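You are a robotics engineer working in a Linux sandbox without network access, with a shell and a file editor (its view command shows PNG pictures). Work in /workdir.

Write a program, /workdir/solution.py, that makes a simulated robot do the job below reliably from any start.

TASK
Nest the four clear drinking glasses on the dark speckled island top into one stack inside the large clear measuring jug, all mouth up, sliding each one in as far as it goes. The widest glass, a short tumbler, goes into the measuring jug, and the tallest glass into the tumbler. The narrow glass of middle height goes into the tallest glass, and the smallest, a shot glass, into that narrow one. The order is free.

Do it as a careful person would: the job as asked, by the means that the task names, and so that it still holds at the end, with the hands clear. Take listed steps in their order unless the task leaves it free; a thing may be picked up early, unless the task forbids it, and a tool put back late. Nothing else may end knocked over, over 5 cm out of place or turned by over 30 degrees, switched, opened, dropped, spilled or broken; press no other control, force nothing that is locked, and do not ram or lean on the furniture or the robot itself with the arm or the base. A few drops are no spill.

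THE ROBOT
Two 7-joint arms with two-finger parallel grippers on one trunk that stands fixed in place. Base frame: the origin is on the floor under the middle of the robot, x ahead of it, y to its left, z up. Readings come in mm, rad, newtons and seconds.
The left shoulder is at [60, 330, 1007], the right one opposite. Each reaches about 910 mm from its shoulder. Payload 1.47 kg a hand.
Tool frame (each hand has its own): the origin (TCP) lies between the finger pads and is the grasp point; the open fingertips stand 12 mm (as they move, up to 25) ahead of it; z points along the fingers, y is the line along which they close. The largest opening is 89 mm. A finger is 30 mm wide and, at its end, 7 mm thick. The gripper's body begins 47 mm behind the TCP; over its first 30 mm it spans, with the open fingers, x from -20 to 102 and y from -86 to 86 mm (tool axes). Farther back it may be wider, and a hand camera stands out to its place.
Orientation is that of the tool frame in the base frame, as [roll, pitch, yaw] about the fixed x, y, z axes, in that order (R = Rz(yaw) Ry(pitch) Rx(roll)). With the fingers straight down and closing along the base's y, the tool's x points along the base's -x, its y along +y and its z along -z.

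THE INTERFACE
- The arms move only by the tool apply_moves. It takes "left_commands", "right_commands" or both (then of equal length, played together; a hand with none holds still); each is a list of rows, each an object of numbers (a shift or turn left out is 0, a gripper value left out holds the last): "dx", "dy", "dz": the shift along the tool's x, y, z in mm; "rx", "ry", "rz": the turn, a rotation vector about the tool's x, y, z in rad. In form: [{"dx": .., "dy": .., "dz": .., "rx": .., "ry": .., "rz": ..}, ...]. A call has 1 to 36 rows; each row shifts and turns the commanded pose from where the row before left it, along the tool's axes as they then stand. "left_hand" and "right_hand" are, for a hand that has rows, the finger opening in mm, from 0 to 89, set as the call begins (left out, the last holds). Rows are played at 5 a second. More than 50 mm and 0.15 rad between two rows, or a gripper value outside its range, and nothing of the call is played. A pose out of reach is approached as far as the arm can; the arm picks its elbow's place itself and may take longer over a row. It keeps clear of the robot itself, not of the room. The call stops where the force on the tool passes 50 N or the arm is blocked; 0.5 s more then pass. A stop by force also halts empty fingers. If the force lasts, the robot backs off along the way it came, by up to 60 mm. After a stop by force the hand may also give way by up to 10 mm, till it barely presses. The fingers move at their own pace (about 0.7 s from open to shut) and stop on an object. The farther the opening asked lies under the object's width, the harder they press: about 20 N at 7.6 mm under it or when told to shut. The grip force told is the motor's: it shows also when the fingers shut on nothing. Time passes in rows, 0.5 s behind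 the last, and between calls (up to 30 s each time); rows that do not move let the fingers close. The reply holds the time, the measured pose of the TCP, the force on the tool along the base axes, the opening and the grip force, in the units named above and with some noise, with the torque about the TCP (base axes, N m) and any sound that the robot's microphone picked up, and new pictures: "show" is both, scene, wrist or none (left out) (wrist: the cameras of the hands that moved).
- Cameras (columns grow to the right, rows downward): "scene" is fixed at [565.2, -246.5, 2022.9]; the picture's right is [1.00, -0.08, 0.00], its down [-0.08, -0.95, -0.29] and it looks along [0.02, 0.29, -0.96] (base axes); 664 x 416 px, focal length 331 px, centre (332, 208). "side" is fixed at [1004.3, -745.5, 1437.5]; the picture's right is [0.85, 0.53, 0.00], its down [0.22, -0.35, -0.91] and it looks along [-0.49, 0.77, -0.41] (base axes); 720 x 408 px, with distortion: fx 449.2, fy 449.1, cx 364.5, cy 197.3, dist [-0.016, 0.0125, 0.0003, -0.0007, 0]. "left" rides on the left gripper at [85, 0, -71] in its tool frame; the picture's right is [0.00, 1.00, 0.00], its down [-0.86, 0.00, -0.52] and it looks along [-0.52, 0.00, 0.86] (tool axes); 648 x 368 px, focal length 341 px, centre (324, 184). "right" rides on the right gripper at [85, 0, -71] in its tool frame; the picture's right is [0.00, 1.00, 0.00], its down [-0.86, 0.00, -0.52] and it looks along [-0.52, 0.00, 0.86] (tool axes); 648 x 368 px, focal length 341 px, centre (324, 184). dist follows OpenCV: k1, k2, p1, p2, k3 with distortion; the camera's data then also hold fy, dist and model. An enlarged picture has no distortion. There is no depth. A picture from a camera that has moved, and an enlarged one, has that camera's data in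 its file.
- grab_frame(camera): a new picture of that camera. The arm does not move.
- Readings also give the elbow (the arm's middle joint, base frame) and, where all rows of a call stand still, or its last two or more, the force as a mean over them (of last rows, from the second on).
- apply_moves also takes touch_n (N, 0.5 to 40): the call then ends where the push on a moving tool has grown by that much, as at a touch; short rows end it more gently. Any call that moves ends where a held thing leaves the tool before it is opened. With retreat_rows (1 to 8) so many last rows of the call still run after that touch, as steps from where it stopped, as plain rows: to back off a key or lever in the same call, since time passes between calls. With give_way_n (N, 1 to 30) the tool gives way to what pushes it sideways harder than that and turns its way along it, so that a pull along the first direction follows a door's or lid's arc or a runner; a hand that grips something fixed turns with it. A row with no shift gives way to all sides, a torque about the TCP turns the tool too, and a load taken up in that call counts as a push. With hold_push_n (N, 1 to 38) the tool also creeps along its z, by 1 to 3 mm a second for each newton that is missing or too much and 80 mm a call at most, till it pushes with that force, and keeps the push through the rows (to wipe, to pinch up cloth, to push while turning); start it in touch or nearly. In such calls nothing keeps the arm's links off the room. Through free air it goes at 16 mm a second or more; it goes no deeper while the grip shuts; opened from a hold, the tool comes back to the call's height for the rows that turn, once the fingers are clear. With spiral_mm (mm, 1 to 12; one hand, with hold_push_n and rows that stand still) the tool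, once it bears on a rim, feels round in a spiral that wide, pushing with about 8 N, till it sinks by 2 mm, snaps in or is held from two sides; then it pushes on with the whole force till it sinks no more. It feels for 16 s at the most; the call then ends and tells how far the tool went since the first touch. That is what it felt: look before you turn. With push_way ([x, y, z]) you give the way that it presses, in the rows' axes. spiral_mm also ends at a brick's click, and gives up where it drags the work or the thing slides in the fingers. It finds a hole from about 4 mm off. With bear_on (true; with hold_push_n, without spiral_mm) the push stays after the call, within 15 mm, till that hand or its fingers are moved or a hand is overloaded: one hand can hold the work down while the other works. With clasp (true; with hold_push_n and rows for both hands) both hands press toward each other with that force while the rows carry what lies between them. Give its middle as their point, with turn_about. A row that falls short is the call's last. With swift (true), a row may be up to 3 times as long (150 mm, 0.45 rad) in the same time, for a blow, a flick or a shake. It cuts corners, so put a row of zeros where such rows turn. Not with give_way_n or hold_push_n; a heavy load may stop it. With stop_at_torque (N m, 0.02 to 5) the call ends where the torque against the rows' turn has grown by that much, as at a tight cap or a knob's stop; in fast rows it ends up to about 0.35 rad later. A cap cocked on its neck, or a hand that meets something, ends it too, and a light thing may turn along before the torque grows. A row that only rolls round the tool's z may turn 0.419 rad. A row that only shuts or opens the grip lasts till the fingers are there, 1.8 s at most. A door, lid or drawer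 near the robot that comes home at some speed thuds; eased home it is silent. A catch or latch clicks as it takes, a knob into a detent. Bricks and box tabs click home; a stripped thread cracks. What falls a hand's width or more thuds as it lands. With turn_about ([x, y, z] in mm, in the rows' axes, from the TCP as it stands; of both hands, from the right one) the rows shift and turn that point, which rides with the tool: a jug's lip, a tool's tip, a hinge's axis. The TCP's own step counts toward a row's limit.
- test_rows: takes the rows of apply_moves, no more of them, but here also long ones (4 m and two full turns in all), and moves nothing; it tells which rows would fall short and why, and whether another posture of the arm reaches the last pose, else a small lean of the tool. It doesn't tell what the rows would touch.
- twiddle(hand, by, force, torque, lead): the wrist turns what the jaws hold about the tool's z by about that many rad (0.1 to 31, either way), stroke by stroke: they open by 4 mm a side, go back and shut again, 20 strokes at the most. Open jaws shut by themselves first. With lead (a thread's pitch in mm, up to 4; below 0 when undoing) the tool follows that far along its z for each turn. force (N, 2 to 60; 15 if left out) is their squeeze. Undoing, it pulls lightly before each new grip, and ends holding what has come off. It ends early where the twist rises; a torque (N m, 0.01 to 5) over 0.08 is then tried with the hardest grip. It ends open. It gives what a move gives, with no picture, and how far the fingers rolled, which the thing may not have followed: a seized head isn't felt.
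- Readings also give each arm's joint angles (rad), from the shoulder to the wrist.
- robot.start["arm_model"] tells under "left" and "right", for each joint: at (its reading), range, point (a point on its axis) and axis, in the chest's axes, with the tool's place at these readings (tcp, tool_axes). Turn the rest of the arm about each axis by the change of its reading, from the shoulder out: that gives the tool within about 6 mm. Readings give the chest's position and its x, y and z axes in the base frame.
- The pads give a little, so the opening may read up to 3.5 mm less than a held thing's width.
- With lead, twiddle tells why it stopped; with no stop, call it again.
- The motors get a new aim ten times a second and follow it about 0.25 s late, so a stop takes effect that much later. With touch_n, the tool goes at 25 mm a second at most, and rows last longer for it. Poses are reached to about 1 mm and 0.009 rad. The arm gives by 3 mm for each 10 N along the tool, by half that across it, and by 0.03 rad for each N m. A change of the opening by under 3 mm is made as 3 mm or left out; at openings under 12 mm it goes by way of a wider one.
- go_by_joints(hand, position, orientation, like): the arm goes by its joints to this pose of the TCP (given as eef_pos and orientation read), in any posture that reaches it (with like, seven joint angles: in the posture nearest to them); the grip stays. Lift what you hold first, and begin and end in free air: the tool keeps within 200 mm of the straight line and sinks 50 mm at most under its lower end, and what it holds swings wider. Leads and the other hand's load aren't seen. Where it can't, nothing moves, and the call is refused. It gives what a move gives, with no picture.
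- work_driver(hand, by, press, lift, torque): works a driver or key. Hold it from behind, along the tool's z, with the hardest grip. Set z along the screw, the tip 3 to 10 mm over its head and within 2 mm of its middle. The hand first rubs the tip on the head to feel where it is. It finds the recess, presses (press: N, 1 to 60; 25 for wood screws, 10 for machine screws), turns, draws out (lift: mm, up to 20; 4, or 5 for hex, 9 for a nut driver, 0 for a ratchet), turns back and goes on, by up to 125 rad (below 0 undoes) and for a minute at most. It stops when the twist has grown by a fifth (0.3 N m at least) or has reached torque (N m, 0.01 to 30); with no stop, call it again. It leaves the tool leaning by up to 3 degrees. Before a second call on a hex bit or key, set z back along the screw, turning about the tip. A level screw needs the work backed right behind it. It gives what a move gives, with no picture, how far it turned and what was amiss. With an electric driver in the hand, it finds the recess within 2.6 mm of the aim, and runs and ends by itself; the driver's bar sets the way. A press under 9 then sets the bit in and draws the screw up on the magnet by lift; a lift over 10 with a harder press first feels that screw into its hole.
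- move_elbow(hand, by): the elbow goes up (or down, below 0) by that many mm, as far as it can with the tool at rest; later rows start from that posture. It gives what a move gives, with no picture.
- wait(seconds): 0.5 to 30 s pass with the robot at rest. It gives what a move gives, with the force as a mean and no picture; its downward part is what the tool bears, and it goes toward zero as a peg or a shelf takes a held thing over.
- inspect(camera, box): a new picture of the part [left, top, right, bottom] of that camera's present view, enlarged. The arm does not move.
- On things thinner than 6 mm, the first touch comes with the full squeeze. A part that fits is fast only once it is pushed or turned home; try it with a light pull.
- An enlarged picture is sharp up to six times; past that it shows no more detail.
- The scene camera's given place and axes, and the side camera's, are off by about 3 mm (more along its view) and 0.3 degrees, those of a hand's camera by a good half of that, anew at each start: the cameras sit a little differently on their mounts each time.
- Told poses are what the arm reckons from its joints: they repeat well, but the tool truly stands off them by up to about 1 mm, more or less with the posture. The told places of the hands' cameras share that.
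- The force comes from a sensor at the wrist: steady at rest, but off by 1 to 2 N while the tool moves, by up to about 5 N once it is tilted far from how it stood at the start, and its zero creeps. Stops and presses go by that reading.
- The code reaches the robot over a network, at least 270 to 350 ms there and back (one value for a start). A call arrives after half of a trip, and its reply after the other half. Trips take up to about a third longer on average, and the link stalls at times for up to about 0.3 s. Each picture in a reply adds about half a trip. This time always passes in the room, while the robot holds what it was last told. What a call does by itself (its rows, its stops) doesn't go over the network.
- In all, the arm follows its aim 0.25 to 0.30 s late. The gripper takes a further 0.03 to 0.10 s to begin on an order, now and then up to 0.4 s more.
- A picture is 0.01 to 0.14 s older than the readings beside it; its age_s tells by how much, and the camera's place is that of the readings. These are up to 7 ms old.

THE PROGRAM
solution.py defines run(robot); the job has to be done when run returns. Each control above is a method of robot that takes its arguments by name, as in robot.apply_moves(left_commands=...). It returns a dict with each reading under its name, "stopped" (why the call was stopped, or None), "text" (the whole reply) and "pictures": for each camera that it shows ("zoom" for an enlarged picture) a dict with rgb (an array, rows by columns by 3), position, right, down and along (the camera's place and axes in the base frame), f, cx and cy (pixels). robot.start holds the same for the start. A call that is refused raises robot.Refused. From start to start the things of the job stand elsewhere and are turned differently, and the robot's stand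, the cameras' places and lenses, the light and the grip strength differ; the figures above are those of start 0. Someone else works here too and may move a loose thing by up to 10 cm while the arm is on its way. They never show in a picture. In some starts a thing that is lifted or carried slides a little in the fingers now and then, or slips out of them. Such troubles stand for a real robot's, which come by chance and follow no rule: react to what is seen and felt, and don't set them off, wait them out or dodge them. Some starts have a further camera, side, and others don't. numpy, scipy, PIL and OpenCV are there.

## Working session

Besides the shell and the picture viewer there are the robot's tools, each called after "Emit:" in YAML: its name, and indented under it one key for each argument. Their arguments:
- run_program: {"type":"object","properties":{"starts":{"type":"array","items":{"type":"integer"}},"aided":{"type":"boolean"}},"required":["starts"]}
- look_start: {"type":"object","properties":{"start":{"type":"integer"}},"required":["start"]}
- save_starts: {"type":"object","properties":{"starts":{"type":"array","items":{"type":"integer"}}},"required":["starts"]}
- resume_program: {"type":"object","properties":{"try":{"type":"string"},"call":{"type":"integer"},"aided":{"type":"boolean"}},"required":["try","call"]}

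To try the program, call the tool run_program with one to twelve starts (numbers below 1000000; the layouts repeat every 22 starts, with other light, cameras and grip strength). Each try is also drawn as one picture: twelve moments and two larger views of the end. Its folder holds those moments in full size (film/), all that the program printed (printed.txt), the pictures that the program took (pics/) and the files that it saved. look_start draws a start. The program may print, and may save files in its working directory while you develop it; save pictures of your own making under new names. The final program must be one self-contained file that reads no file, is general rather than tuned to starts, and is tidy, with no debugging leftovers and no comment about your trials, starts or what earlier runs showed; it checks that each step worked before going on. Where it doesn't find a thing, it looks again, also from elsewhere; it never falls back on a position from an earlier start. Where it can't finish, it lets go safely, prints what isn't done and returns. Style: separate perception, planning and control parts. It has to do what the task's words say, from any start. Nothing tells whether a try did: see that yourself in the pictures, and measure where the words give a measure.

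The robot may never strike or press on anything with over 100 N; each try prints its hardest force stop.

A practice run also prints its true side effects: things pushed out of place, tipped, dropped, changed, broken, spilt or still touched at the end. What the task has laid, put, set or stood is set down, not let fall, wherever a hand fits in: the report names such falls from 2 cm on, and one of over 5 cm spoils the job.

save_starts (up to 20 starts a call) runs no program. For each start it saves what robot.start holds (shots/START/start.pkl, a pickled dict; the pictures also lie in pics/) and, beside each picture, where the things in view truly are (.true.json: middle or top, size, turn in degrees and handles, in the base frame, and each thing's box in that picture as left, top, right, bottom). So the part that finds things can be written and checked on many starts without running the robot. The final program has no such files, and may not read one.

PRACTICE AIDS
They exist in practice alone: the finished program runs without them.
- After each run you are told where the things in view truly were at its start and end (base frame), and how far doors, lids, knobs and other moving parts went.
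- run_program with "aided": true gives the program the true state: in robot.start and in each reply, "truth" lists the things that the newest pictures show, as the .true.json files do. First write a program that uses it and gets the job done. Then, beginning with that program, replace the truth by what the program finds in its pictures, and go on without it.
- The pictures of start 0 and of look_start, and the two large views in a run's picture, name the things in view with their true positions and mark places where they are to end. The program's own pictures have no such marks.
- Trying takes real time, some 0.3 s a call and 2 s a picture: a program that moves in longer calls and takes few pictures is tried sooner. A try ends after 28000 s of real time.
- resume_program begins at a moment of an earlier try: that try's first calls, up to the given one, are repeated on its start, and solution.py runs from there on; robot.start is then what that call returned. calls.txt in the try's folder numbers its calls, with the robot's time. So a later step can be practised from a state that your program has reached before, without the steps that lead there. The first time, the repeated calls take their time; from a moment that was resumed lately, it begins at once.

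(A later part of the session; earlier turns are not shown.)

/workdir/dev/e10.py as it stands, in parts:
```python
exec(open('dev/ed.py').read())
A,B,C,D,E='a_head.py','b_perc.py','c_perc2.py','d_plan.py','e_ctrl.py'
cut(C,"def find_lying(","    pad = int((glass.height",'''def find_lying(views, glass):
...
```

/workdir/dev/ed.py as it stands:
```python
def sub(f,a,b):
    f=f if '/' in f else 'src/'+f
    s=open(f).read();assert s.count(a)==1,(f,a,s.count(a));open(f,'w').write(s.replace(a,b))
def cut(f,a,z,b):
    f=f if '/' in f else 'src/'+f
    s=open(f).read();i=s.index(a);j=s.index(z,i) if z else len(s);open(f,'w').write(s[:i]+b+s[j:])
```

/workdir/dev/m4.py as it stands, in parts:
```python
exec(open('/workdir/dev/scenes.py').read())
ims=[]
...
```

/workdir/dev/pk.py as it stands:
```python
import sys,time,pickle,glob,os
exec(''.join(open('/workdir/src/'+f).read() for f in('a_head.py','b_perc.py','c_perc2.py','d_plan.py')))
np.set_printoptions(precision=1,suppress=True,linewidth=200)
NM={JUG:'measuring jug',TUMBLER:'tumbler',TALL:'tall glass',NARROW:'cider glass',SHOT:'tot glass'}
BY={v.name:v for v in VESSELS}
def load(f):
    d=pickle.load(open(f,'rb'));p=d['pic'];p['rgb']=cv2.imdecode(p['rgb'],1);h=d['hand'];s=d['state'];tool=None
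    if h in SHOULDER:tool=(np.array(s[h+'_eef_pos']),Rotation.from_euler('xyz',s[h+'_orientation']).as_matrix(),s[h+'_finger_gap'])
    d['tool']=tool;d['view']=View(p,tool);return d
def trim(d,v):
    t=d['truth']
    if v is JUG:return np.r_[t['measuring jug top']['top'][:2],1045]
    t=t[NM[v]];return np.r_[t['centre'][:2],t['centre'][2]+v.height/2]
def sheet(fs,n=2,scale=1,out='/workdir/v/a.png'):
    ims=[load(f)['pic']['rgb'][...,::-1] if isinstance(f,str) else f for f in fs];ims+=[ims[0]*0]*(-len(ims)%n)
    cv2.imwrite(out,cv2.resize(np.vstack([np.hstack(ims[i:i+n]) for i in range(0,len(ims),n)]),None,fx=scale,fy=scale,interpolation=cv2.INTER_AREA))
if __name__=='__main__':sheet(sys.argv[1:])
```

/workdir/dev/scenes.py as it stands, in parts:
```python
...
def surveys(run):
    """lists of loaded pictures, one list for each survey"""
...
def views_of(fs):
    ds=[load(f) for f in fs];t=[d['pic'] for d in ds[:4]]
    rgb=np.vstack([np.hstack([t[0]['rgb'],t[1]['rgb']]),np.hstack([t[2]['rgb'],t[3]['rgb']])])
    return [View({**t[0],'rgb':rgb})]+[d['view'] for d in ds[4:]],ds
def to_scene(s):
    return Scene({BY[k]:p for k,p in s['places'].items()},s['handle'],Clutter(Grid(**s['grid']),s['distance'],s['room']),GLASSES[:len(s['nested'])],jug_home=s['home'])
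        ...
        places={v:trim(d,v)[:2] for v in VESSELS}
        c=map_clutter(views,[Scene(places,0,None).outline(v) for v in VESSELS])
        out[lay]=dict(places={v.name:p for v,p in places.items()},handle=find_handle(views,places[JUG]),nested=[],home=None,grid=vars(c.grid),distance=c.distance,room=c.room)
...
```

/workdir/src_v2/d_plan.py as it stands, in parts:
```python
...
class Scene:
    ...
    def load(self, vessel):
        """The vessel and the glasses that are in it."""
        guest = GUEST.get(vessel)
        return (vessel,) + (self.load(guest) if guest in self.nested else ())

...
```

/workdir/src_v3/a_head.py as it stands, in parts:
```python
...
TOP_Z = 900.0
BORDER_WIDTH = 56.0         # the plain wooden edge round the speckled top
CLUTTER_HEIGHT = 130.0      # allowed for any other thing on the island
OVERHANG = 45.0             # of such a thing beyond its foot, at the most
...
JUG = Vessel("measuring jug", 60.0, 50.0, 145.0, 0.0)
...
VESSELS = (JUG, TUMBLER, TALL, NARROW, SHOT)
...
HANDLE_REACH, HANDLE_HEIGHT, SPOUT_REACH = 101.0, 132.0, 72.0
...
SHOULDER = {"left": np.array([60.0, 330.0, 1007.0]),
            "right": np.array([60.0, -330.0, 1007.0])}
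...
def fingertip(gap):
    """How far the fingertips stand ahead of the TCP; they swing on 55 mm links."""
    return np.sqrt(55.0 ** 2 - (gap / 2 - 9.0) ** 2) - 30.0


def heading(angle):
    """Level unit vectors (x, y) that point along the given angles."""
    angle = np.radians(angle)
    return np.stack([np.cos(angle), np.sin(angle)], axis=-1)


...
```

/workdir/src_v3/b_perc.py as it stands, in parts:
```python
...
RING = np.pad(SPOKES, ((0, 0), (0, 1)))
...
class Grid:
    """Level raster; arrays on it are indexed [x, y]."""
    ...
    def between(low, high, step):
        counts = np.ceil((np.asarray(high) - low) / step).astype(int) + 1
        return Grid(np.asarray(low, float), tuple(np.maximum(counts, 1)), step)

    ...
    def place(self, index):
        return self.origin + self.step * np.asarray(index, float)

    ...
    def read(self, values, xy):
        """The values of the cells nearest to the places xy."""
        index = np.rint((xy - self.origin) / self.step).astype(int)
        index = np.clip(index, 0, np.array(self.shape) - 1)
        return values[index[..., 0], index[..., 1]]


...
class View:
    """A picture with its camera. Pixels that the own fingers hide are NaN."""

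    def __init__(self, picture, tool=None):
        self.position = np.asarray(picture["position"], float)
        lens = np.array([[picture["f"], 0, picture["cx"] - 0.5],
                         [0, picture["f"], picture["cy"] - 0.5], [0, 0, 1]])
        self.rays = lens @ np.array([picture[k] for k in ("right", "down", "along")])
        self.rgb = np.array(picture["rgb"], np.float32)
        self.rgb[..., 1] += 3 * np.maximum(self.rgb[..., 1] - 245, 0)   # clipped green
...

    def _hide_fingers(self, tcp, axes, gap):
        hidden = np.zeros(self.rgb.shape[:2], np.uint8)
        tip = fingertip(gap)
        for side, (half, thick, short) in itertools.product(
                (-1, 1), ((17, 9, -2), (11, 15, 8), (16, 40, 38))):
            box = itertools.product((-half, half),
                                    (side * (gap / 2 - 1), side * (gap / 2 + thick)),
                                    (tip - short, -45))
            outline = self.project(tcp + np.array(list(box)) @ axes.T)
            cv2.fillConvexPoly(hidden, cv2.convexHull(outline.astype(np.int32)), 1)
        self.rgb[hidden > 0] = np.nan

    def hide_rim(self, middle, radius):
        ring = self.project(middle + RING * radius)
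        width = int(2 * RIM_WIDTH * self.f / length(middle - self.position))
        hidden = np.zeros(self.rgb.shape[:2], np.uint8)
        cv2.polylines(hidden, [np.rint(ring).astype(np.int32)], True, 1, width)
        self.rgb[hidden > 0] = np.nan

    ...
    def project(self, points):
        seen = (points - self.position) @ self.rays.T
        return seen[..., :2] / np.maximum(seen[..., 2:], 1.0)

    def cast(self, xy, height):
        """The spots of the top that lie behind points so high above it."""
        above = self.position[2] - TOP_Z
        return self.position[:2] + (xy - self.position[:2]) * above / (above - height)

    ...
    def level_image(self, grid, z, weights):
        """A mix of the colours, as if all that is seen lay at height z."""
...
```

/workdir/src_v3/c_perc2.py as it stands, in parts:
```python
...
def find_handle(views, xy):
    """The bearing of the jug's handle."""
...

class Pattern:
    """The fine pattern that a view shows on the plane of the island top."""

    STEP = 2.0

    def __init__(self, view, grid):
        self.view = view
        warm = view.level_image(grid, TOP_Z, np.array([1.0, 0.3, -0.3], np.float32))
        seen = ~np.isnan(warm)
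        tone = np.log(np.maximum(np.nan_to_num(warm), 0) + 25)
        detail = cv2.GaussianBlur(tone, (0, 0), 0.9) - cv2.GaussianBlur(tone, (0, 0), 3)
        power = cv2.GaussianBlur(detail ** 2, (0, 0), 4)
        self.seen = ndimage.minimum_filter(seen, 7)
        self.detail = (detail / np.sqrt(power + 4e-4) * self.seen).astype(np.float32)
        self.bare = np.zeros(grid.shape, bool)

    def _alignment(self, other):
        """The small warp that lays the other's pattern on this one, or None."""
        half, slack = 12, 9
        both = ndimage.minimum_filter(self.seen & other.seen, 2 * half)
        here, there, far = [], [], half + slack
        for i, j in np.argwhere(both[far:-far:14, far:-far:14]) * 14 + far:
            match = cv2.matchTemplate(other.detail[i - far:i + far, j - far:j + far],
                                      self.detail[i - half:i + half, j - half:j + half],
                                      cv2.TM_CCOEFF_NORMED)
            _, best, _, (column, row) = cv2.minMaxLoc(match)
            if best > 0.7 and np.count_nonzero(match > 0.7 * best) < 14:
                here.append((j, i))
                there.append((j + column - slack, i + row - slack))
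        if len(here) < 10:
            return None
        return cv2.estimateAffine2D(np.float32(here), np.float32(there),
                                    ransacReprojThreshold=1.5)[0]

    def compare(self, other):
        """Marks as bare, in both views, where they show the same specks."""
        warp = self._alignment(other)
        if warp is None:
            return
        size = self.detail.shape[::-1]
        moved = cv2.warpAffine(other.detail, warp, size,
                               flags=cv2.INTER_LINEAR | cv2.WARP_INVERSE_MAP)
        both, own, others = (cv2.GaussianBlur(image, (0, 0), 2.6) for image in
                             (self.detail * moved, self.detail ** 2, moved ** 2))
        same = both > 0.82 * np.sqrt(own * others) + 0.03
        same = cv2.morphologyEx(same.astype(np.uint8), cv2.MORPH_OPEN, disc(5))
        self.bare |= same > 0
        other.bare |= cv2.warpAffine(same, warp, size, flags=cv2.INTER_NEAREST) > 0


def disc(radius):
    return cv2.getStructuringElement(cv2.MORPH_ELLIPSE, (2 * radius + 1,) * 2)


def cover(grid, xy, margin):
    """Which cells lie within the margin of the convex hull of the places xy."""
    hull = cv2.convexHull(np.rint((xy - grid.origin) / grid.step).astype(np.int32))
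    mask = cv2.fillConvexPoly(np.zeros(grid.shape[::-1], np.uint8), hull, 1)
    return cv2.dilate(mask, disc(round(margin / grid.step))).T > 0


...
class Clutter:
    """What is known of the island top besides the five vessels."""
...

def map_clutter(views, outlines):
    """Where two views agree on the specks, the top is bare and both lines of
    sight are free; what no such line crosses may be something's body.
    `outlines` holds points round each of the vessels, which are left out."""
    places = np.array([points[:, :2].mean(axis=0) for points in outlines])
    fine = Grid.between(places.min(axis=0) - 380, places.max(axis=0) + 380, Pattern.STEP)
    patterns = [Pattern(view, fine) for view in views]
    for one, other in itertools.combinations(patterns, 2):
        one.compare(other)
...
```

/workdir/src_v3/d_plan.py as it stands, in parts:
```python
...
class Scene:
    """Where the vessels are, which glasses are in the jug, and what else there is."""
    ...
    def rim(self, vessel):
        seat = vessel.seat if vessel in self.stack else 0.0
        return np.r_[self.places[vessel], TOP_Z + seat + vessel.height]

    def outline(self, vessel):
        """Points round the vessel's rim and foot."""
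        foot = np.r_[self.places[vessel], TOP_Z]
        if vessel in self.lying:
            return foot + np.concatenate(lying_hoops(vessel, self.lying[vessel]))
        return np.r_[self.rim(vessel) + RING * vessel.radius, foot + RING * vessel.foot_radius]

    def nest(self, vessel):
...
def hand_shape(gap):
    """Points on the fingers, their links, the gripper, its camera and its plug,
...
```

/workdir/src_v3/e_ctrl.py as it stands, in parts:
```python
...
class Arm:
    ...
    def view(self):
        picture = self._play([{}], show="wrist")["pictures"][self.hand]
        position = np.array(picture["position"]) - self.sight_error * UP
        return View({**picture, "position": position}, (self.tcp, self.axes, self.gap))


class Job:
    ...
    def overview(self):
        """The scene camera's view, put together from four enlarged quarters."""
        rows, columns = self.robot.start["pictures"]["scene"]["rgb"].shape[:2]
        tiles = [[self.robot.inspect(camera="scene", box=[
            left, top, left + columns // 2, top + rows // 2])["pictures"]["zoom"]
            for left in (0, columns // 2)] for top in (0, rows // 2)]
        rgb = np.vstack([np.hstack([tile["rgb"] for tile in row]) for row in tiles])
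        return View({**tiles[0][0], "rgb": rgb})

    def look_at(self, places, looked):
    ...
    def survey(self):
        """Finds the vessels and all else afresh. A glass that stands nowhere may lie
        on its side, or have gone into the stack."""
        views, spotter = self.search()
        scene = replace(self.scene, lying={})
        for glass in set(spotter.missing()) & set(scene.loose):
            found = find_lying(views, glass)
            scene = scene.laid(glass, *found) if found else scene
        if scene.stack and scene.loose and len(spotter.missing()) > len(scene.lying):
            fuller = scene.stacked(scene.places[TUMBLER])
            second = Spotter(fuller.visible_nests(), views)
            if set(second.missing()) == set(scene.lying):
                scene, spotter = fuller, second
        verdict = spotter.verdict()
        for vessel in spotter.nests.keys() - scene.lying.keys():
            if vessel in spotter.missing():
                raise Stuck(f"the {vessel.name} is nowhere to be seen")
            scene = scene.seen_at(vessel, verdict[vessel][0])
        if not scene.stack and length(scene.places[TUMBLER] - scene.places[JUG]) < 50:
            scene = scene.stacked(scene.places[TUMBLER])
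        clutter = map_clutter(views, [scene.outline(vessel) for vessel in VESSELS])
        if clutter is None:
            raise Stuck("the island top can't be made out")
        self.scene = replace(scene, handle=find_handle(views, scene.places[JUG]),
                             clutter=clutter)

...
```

View /workdir/v/a.png

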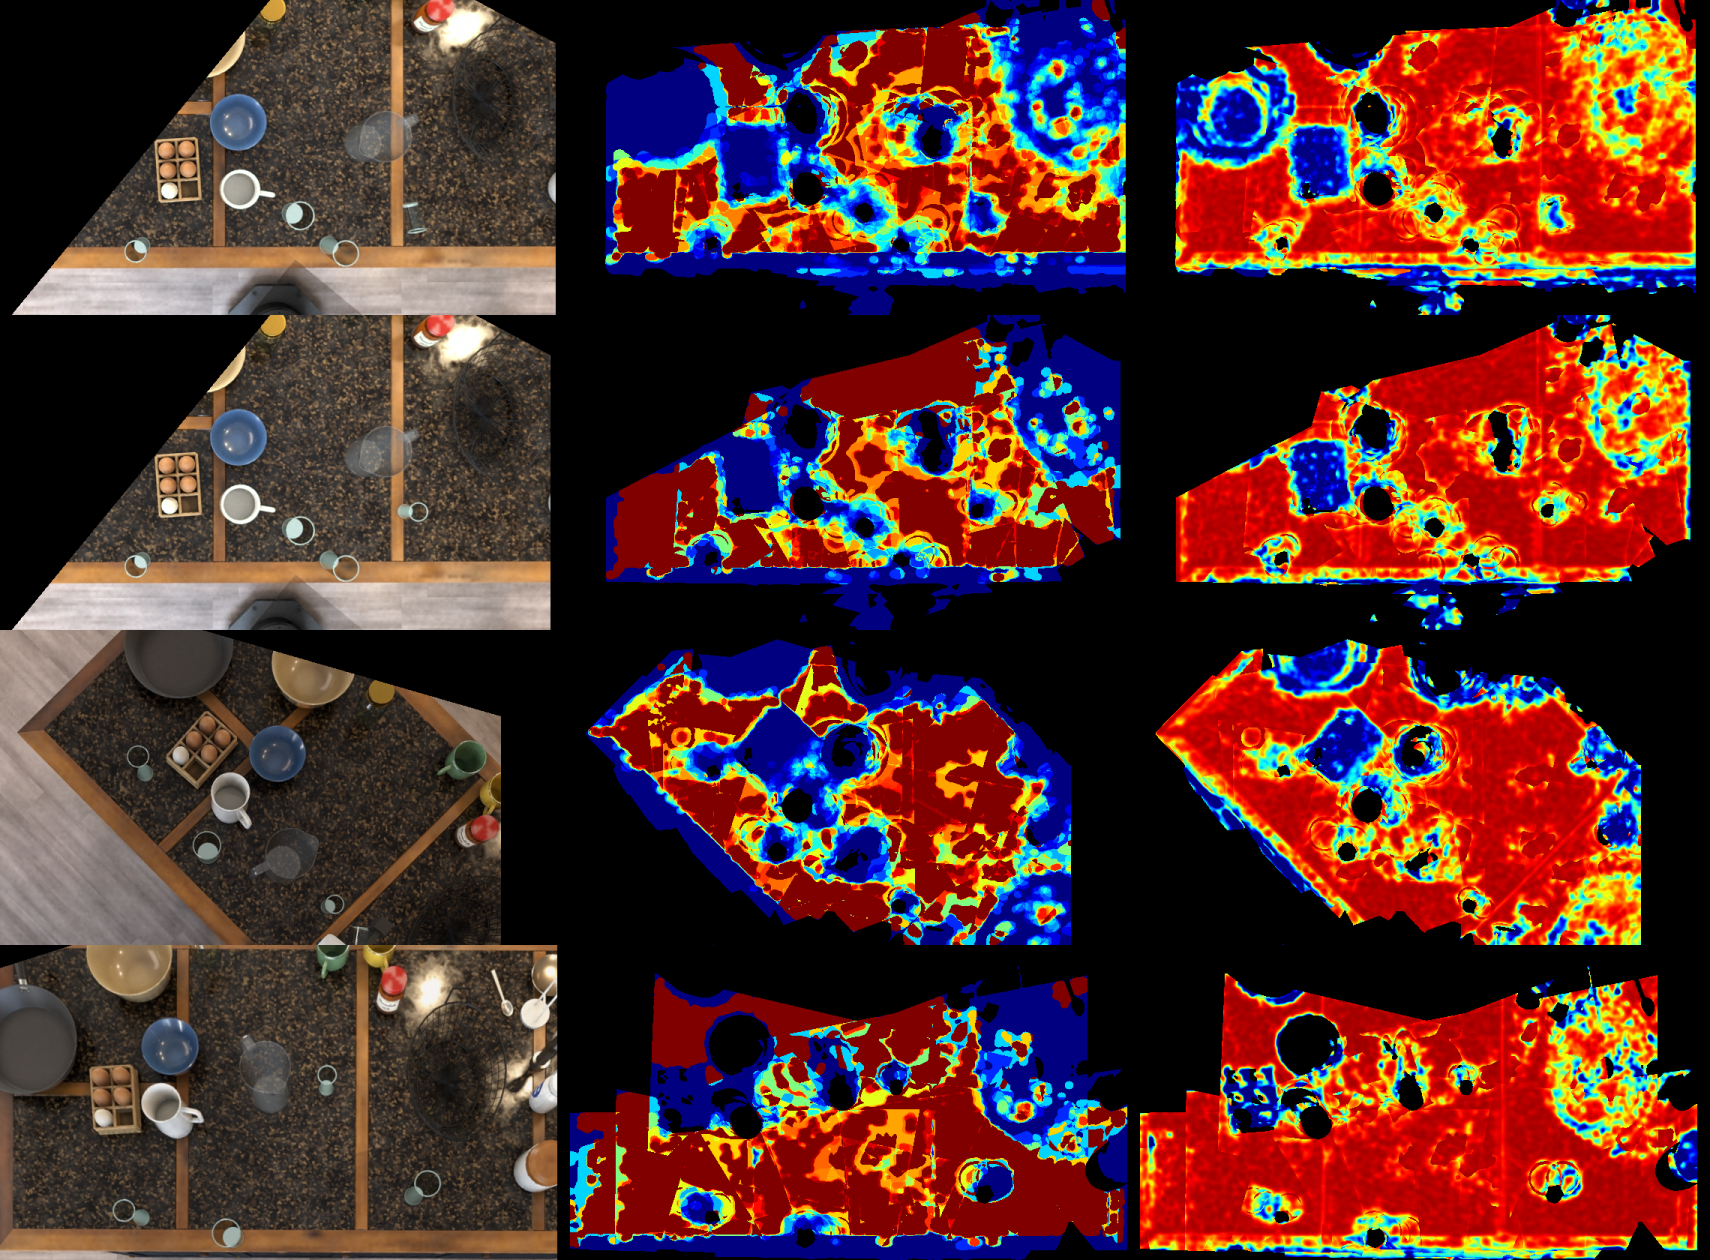

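```bash
cd /workdir && cat > dev/e11.py <<'EOF'
exec(open('dev/ed.py').read())
cut('c_perc2.py','class Pattern:','    def _alignment','''class Pattern:
    """The fine pattern that a view shows on the plane of the island top."""

    STEP = 2.0

    def __init__(self, view, grid, outlines):
        self.view = view
        warm, blue = (view.level_image(grid, TOP_Z, np.float32(weights))
                      for weights in ((1.0, 0.3, -0.3), (0.0, 0.0, 1.0)))
        self.seen = ndimage.minimum_filter(~np.isnan(warm), 7)
        tone = np.log(np.maximum(np.nan_to_num(warm), 0) + 25)
        detail = cv2.GaussianBlur(tone, (0, 0), 0.9) - cv2.GaussianBlur(tone, (0, 0), 3)
        power = cv2.GaussianBlur(detail ** 2, (0, 0), 4)
        self.detail = (detail / np.sqrt(power + 4e-4) * self.seen).astype(np.float32)
        usual = np.percentile(blue[self.seen], 25) if self.seen.any() else 0.0
        self.dark = self.seen & (cv2.blur(np.nan_to_num(blue), (7, 7)) < 2 * usual + 15)
        self.glazed = np.any([cover(grid, view.cast(points[:, :2], points[:, 2:] - TOP_Z), 12)
                              for points in outlines], axis=0) & self.seen
        self.tried = np.zeros(grid.shape, np.float32)
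        self.agreed = np.zeros(grid.shape, np.float32)

''')
cut('c_perc2.py','    def compare(self','def disc(','''    def compare(self, other):
        """Counts, in both views, where they should and where they do show the same
        specks. A vessel in front of them is an excuse."""
        warp = self._alignment(other)
        if warp is None:
            return
        moved = cv2.warpAffine(other.detail, warp, self.detail.shape[::-1],
                               flags=cv2.INTER_LINEAR | cv2.WARP_INVERSE_MAP)
        both, own, others = (cv2.GaussianBlur(image, (0, 0), 2.6) for image in
                             (self.detail * moved, self.detail ** 2, moved ** 2))
        dark = self.dark & other.dark
        same = dark & (both > 0.82 * np.sqrt(own * others) + 0.03)
        same = cv2.morphologyEx(same.astype(np.uint8), cv2.MORPH_OPEN, disc(5)) > 0
        for pattern in (self, other):
            pattern.tried += same | dark & ~self.glazed & ~other.glazed
            pattern.agreed += same


''')
cut('c_perc2.py','def map_clutter(',None,'''def carve(patterns, fine, bare, cells):
    """For each level above the cells, from the top up: where a body may be. There
    is none on a line of sight to bare top, nor where most lines meet a vessel."""
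    levels = np.arange(5.0, CLUTTER_HEIGHT - 10, 10.0)
    votes = np.zeros((len(levels), *cells.shape[:2]))
    for pattern in patterns:
        blocked = pattern.seen & (~pattern.dark | (pattern.tried > 0))
        vote = np.select([bare & (pattern.agreed > 0), pattern.glazed, blocked],
                         [len(patterns), 1, -1])
        votes += [fine.read(vote, pattern.view.cast(cells, level)) for level in levels]
    return votes <= 0


def map_clutter(views, outlines):
    """The top is bare where most views agree on its specks; what hides it stands
    on it. `outlines` holds points round each of the vessels, which are left out."""
    places = np.array([points[:, :2].mean(axis=0) for points in outlines])
    fine = Grid.between(places.min(axis=0) - 380, places.max(axis=0) + 380, Pattern.STEP)
    patterns = [Pattern(view, fine, outlines) for view in views]
    for one, other in itertools.combinations(patterns, 2):
        one.compare(other)
    agreement = (sum(pattern.agreed for pattern in patterns)
                 / np.maximum(sum(pattern.tried for pattern in patterns), 1))

    grid = Grid.between(fine.origin, fine.place(fine.shape), 6.0)
    cells = grid.places()

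    def distance_to(mask):
        if not mask.any():
            return np.full(grid.shape, np.inf)
        return ndimage.distance_transform_edt(~mask) * grid.step

    plain = ndimage.binary_opening(fine.read(agreement, cells) > 0.6, disc(4))
    if not plain.any():
        return None
    vessels = np.any([cover(grid, points[:, :2], 20) for points in outlines], axis=0)
    patches, _ = ndimage.label(distance_to(plain | vessels) < 40)
    plain &= patches == np.bincount(patches[plain]).argmax()
    island = cover(grid, np.r_[cells[plain], places], 0)
    inland = distance_to(~ndimage.binary_erosion(island)) > 12
    hidden = carve(patterns, fine, agreement > 0.4, cells) & inland & ~vessels
    feet = ndimage.binary_opening(hidden[0], disc(2))
    things = hidden.any(axis=0) & (distance_to(feet) < OVERHANG)
    return Clutter(grid, distance_to(things), distance_to(things | ~inland))
''')
cut('b_perc.py','    def _hide_fingers','    def hide_rim','''    def hide(self, points):
        """Blanks out the convex body round the points."""
        outline = cv2.convexHull(self.project(points).astype(np.int32))
        hidden = cv2.fillConvexPoly(np.zeros(self.rgb.shape[:2], np.uint8), outline, 1)
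        self.rgb[hidden > 0] = np.nan

    def _hide_fingers(self, tcp, axes, gap):
        tip = fingertip(gap)
        for side, (half, thick, short) in itertools.product(
                (-1, 1), ((17, 9, -2), (11, 15, 8), (16, 40, 38))):
            box = itertools.product((-half, half),
                                    (side * (gap / 2 - 1), side * (gap / 2 + thick)),
                                    (tip - short, -45))
            self.hide(tcp + np.array(list(box)) @ axes.T)

''')
sub('b_perc.py','Pixels that the own fingers hide are NaN.','Pixels that the robot hides are NaN.')
sub('a_head.py','BORDER_WIDTH = 56.0         # the plain wooden edge round the speckled top\n','')
sub('e_ctrl.py','''        return View({**tiles[0][0], "rgb": rgb})
''','''        view = View({**tiles[0][0], "rgb": rgb})
        for arm in self.arms.values():
            view.hide(arm.tcp + hand_shape(arm.gap) @ arm.axes.T)
        return view
''')
sub('dev/scenes.py','''    return [View({**t[0],'rgb':rgb})]+''','''    ov=View({**t[0],'rgb':rgb});s=ds[0]['state']
    for h in SHOULDER:ov.hide(np.array(s[h+'_eef_pos'])+hand_shape(s[h+'_finger_gap'])@Rotation.from_euler('xyz',s[h+'_orientation']).as_matrix().T)
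    return [ov]+''')
EOF
python dev/e11.py && cat > dev/m5.py <<'EOF'
exec(open('/workdir/dev/scenes.py').read())
import warnings;warnings.simplefilter('ignore')
from multiprocessing import Pool
def one(a):
    run,n=a.split(',');n=int(n)
    views,ds=views_of(surveys('runs/'+run)[n]);s=pickle.load(open(sorted(glob.glob('runs/'+run+'/s*.pkl'))[n],'rb'))
    sc=replace(to_scene(s),lying={BY[k]:w for k,w in s.get('lying',{}).items()})
    outlines=[sc.outline(v) for v in VESSELS]
    c=map_clutter(views,outlines)
    g=Grid.between([300,-760],[1200,760],2.4)
    L=np.array([np.stack([v.level_image(g,900,np.eye(3,dtype='f')[k]) for k in(2,1,0)],-1) for v in views])
    im=np.clip(np.nan_to_num(np.where(np.isnan(L[0]),np.nanmedian(L,0),L[0]))*1.2,0,255).astype('u1')
    for m,col in((c.grid.read(c.room,g.places())>0,(0,255,0)),(c.grid.read(c.distance,g.places())==0,(0,0,255))):im[m&~ndimage.binary_erosion(m,border_value=1)]=col
    for v in VESSELS:cv2.circle(im,tuple(int(x) for x in((sc.places[v]-g.origin)/g.step)[::-1]),int(v.radius/g.step),(255,255,0),1)
    im=np.ascontiguousarray(im[::-1,::-1]);cv2.putText(im,a+' n=%d'%len(views),(3,15),0,.5,(255,255,255));return im
cv2.setNumThreads(0)
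with Pool(2) as p:sheet(p.map(one,sys.argv[1:]),3)
EOF
python dev/m5.py 019_start17,1 019_start17,0 019_start14,1 019_start14,0 019_start2,1 018_start44,0 018_start4,0 018_start7,0 018_start8,0
```

```text
(no output)
```

View /workdir/v/a.png

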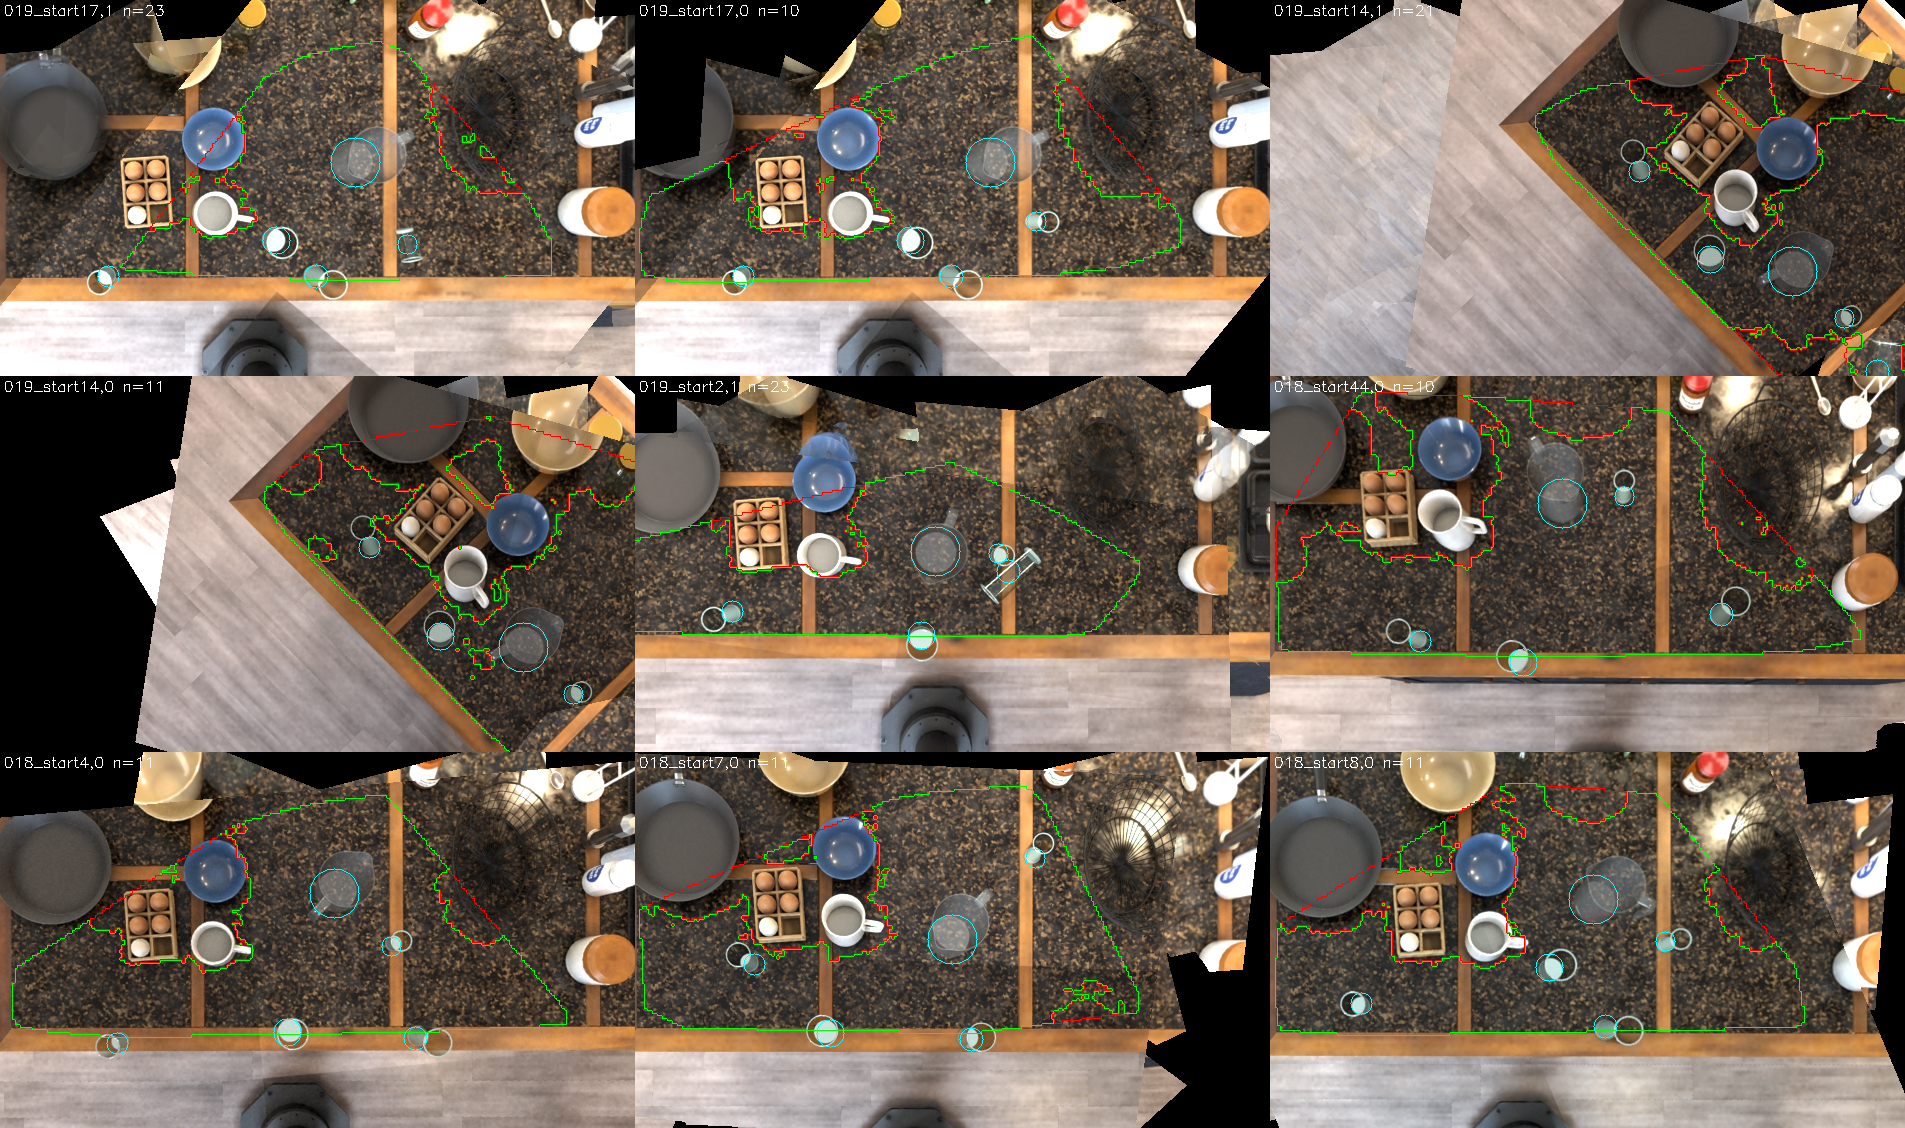

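```bash
cd /workdir && cat > dev/e12.py <<'EOF'
exec(open('dev/ed.py').read())
cut('c_perc2.py','    plain &= patches',None,'''    island = np.r_[cells[plain & np.isin(patches, patches[vessels])], places]
    inland, past_near_edge = (distance_to(~cover(grid, xy, 0)) > 15
                              for xy in (island, np.r_[island, 4 * island]))
    hidden = carve(patterns, fine, agreement > 0.4, cells) & past_near_edge & ~vessels
    feet = ndimage.binary_opening(hidden[0], disc(2))
    things = hidden.any(axis=0) & (distance_to(feet) < OVERHANG)
    return Clutter(grid, distance_to(things), distance_to(things | ~inland))
''')
sub('c_perc2.py','''        same = cv2.morphologyEx(same.astype(np.uint8), cv2.MORPH_OPEN, disc(5)) > 0
        for pattern in (self, other):
            pattern.tried += same | dark & ~self.glazed & ~other.glazed
''','''        same, due = (cv2.morphologyEx(np.uint8(mask), cv2.MORPH_OPEN, disc(5)) > 0
                     for mask in (same, dark & ~self.glazed & ~other.glazed))
        for pattern in (self, other):
            pattern.tried += same | due
''')
sub('d_plan.py','''        """Points round the vessel's rim and foot."""
''','''        """Points round the vessel's rim and foot, and on the jug's handle."""
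''')
sub('d_plan.py','''        return np.r_[self.rim(vessel) + RING * vessel.radius, foot + RING * vessel.foot_radius]
''','''        rings = [self.rim(vessel) + RING * vessel.radius, foot + RING * vessel.foot_radius]
        if vessel is JUG:
            rings += [foot + np.r_[(HANDLE_REACH - 10) * heading(self.handle), z] + RING * 10
                      for z in (30.0, HANDLE_HEIGHT)]
        return np.concatenate(rings)
''')
sub('e_ctrl.py','''        clutter = map_clutter(views''','''        scene = replace(scene, handle=find_handle(views, scene.places[JUG]))
        clutter = map_clutter(views''')
sub('e_ctrl.py','''replace(scene, handle=find_handle(views, scene.places[JUG]),
                             clutter=clutter)''','replace(scene, clutter=clutter)')
sub('dev/scenes.py','Scene(places,0,None)','Scene(places,find_handle(views,places[JUG]),None)')
sub('dev/m5.py','''    for m,col in((c.grid.read(c.room,g.places())>0,(0,255,0)),(c.grid.read(c.distance,g.places())==0,(0,0,255))):im[m&~ndimage.binary_erosion(m,border_value=1)]=col
''','''    m=c.grid.read(c.distance,g.places())==0;im[m]=im[m]*.7+(0,0,70)
    m=c.grid.read(c.room,g.places())>0;im[m&~ndimage.binary_erosion(m,border_value=1)]=(0,255,0)
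''')
sub('dev/m5.py','[300,-760],[1200,760],2.4','[330,-780],[1150,780],3.2')
sub('dev/m5.py','[1:]),3)','[1:]),4)')
EOF
python dev/e12.py; python dev/m5.py 019_start17,1 019_start14,1 019_start2,1 018_start44,0 018_start45,0 019_start2,0 015_start3,0 018_start4,0 016_start5,0 015_start6,0 018_start7,0 018_start8,0 018_start53,0 015_start10,0 015_start11,0 018_start12,0 015_start13,0 019_start14,0 015_start15,0 018_start16,0 016_start18,0 018_start41,0 018_start64,0 016_start21,0
```

```text
(no output)
```

View /workdir/v/a.png

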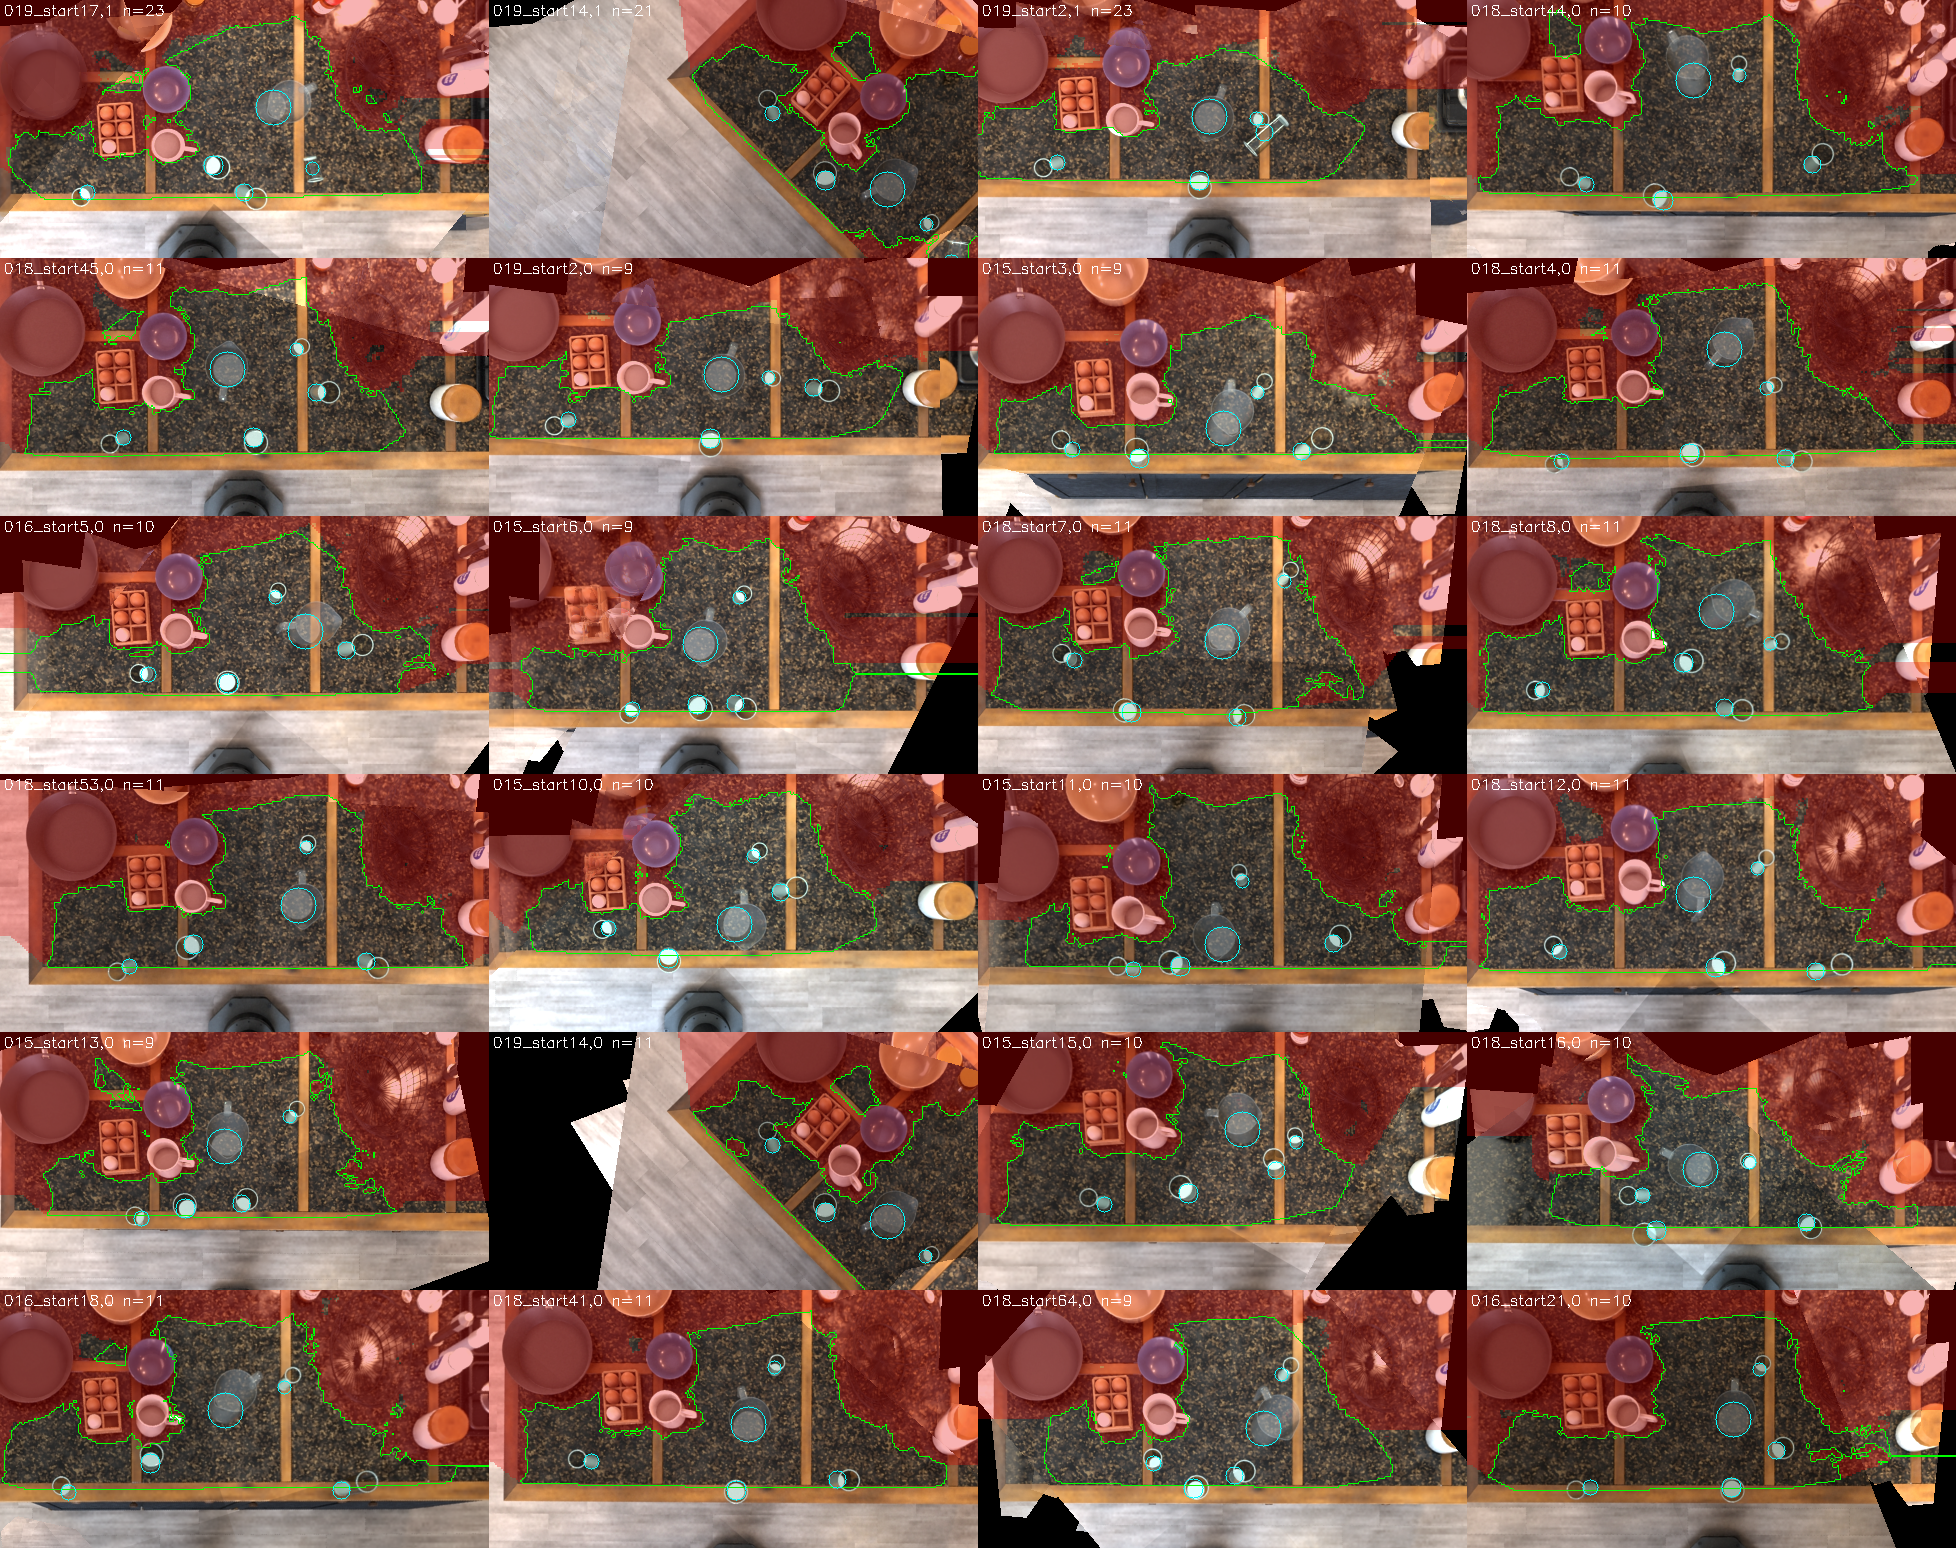

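```bash
cd /workdir && python dev/scenes.py make && python dev/p1.py all
```

```text
[0, 1, 2, 3, 4, 5, 6, 7, 8, 9, 10, 11, 12, 13, 14, 15, 16, 17, 18, 19, 20, 21]
0 True l:meas* L61 c43 lo26 hi0|l:tumb L55 c85 lo208 hi206|l:tall L64 c99 lo440 hi201|l:narr L67 c93 lo312 hi214|r:shot* L61 c35 lo390 hi0|l:shot L64 c59 lo196 hi214 9s
1 True l:tumb L40 c87 lo58 hi235|r:tall L58 c65 lo154 hi203|l:narr L49 c78 lo303 hi231|r:shot L58 c42 lo163 hi214 4s
2 True l:tumb L37 c87 lo70 hi209|r:tall L52 c40 lo200 hi201|l:narr L46 c53 lo382 hi214|r:shot L52 c44 lo34 hi210 4s
3 True l:tumb L13 c49 lo137 hi216|r:tall L19 c122 lo128 hi198|l:narr L22 c51 lo373 hi204|r:shot L16 c21 lo26 hi257 5s
4 True r:tumb L55 c85 lo209 hi206|r:tall L67 c116 lo265 hi201|l:narr L73 c64 lo547 hi220|r:shot L67 c58 lo46 hi214 5s
5 True l:meas* L76 c30 lo67 hi0|r:shot* L52 c17 lo292 hi157|l:meas* L73 c46 lo72 hi0|r:tumb L31 c58 lo150 hi245|r:tall L37 c33 lo11 hi207|r:narr L55 c33 lo397 hi240|r:shot L34 c61 lo135 hi192 14s
6 True l:tumb L28 c38 lo35 hi213|l:tall L31 c104 lo81 hi210|l:narr L34 c96 lo151 hi215|r:shot L67 c30 lo199 hi228 3s
7 False l:tumb L37 c87 lo209 hi218|l:tall L43 c121 lo103 hi200|l:narr L43 c24 lo365 hi227 5s
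8 True l:tumb L58 c25 lo46 hi200|r:tall L64 c119 lo163 hi201|l:narr L70 c78 lo546 hi215|r:shot L64 c58 lo131 hi209 5s
9 True r:meas* L19 c119 lo110 hi0|r:shot* L55 c25 lo516 hi123|r:meas* L22 c51 lo109 hi0|r:tumb L22 c54 lo196 hi259|r:tall L28 c122 lo139 hi199|r:narr L49 c95 lo445 hi228|r:shot L25 c61 lo135 hi205 17s
10 True l:tumb L25 c88 lo104 hi218|r:tall L28 c45 lo173 hi213|l:narr L31 c43 lo298 hi204|r:shot L61 c29 lo307 hi229 3s
11 True l:tumb L13 c41 lo23 hi196|r:tall L19 c102 lo239 hi202|l:narr L19 c73 lo166 hi204|r:shot L31 c31 lo261 hi215 3s
12 True l:tumb L37 c87 lo68 hi223|l:tall L40 c121 lo329 hi224|l:narr L43 c96 lo327 hi215|r:shot L52 c54 lo220 hi204 4s
13 True l:tumb L37 c40 lo80 hi203|l:tall L43 c74 lo39 hi213|l:narr L46 c95 lo212 hi220|r:shot L55 c39 lo220 hi199 3s
14 True r:tumb L10 c34 lo34 hi258|r:tall L58 c19 lo291 hi191|r:narr L43 c24 lo546 hi200|r:shot L10 c29 lo105 hi193 4s
15 True r:tumb L49 c86 lo169 hi197|r:tall L58 c70 lo23 hi201|r:narr L64 c94 lo403 hi216|r:shot L58 c30 lo103 hi208 3s
16 True l:tumb L28 c56 lo96 hi195|l:tall L37 c115 lo405 hi190|l:narr L34 c36 lo79 hi203|r:shot L37 c25 lo29 hi221 3s
17 True r:tumb L37 c16 lo183 hi207|r:tall L46 c120 lo151 hi198|l:narr L70 c78 lo582 hi203|r:shot L46 c60 lo45 hi201 4s
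18 True l:tumb L34 c24 lo193 hi194|l:tall L40 c121 lo390 hi190|l:narr L43 c96 lo477 hi202|r:shot L52 c30 lo155 hi213 4s
19 True r:tumb L28 c87 lo57 hi217|r:tall L34 c121 lo186 hi201|l:narr L43 c64 lo426 hi205|r:shot L55 c29 lo45 hi286 4s
20 True r:tumb L19 c27 lo81 hi335|r:tall L25 c66 lo77 hi201|r:narr L28 c36 lo266 hi214|r:shot L40 c22 lo42 hi289 3s
21 True r:tumb L31 c82 lo58 hi219|r:tall L34 c48 lo46 hi191|l:narr L49 c95 lo370 hi204|r:shot L49 c16 lo11 hi306 3s
```

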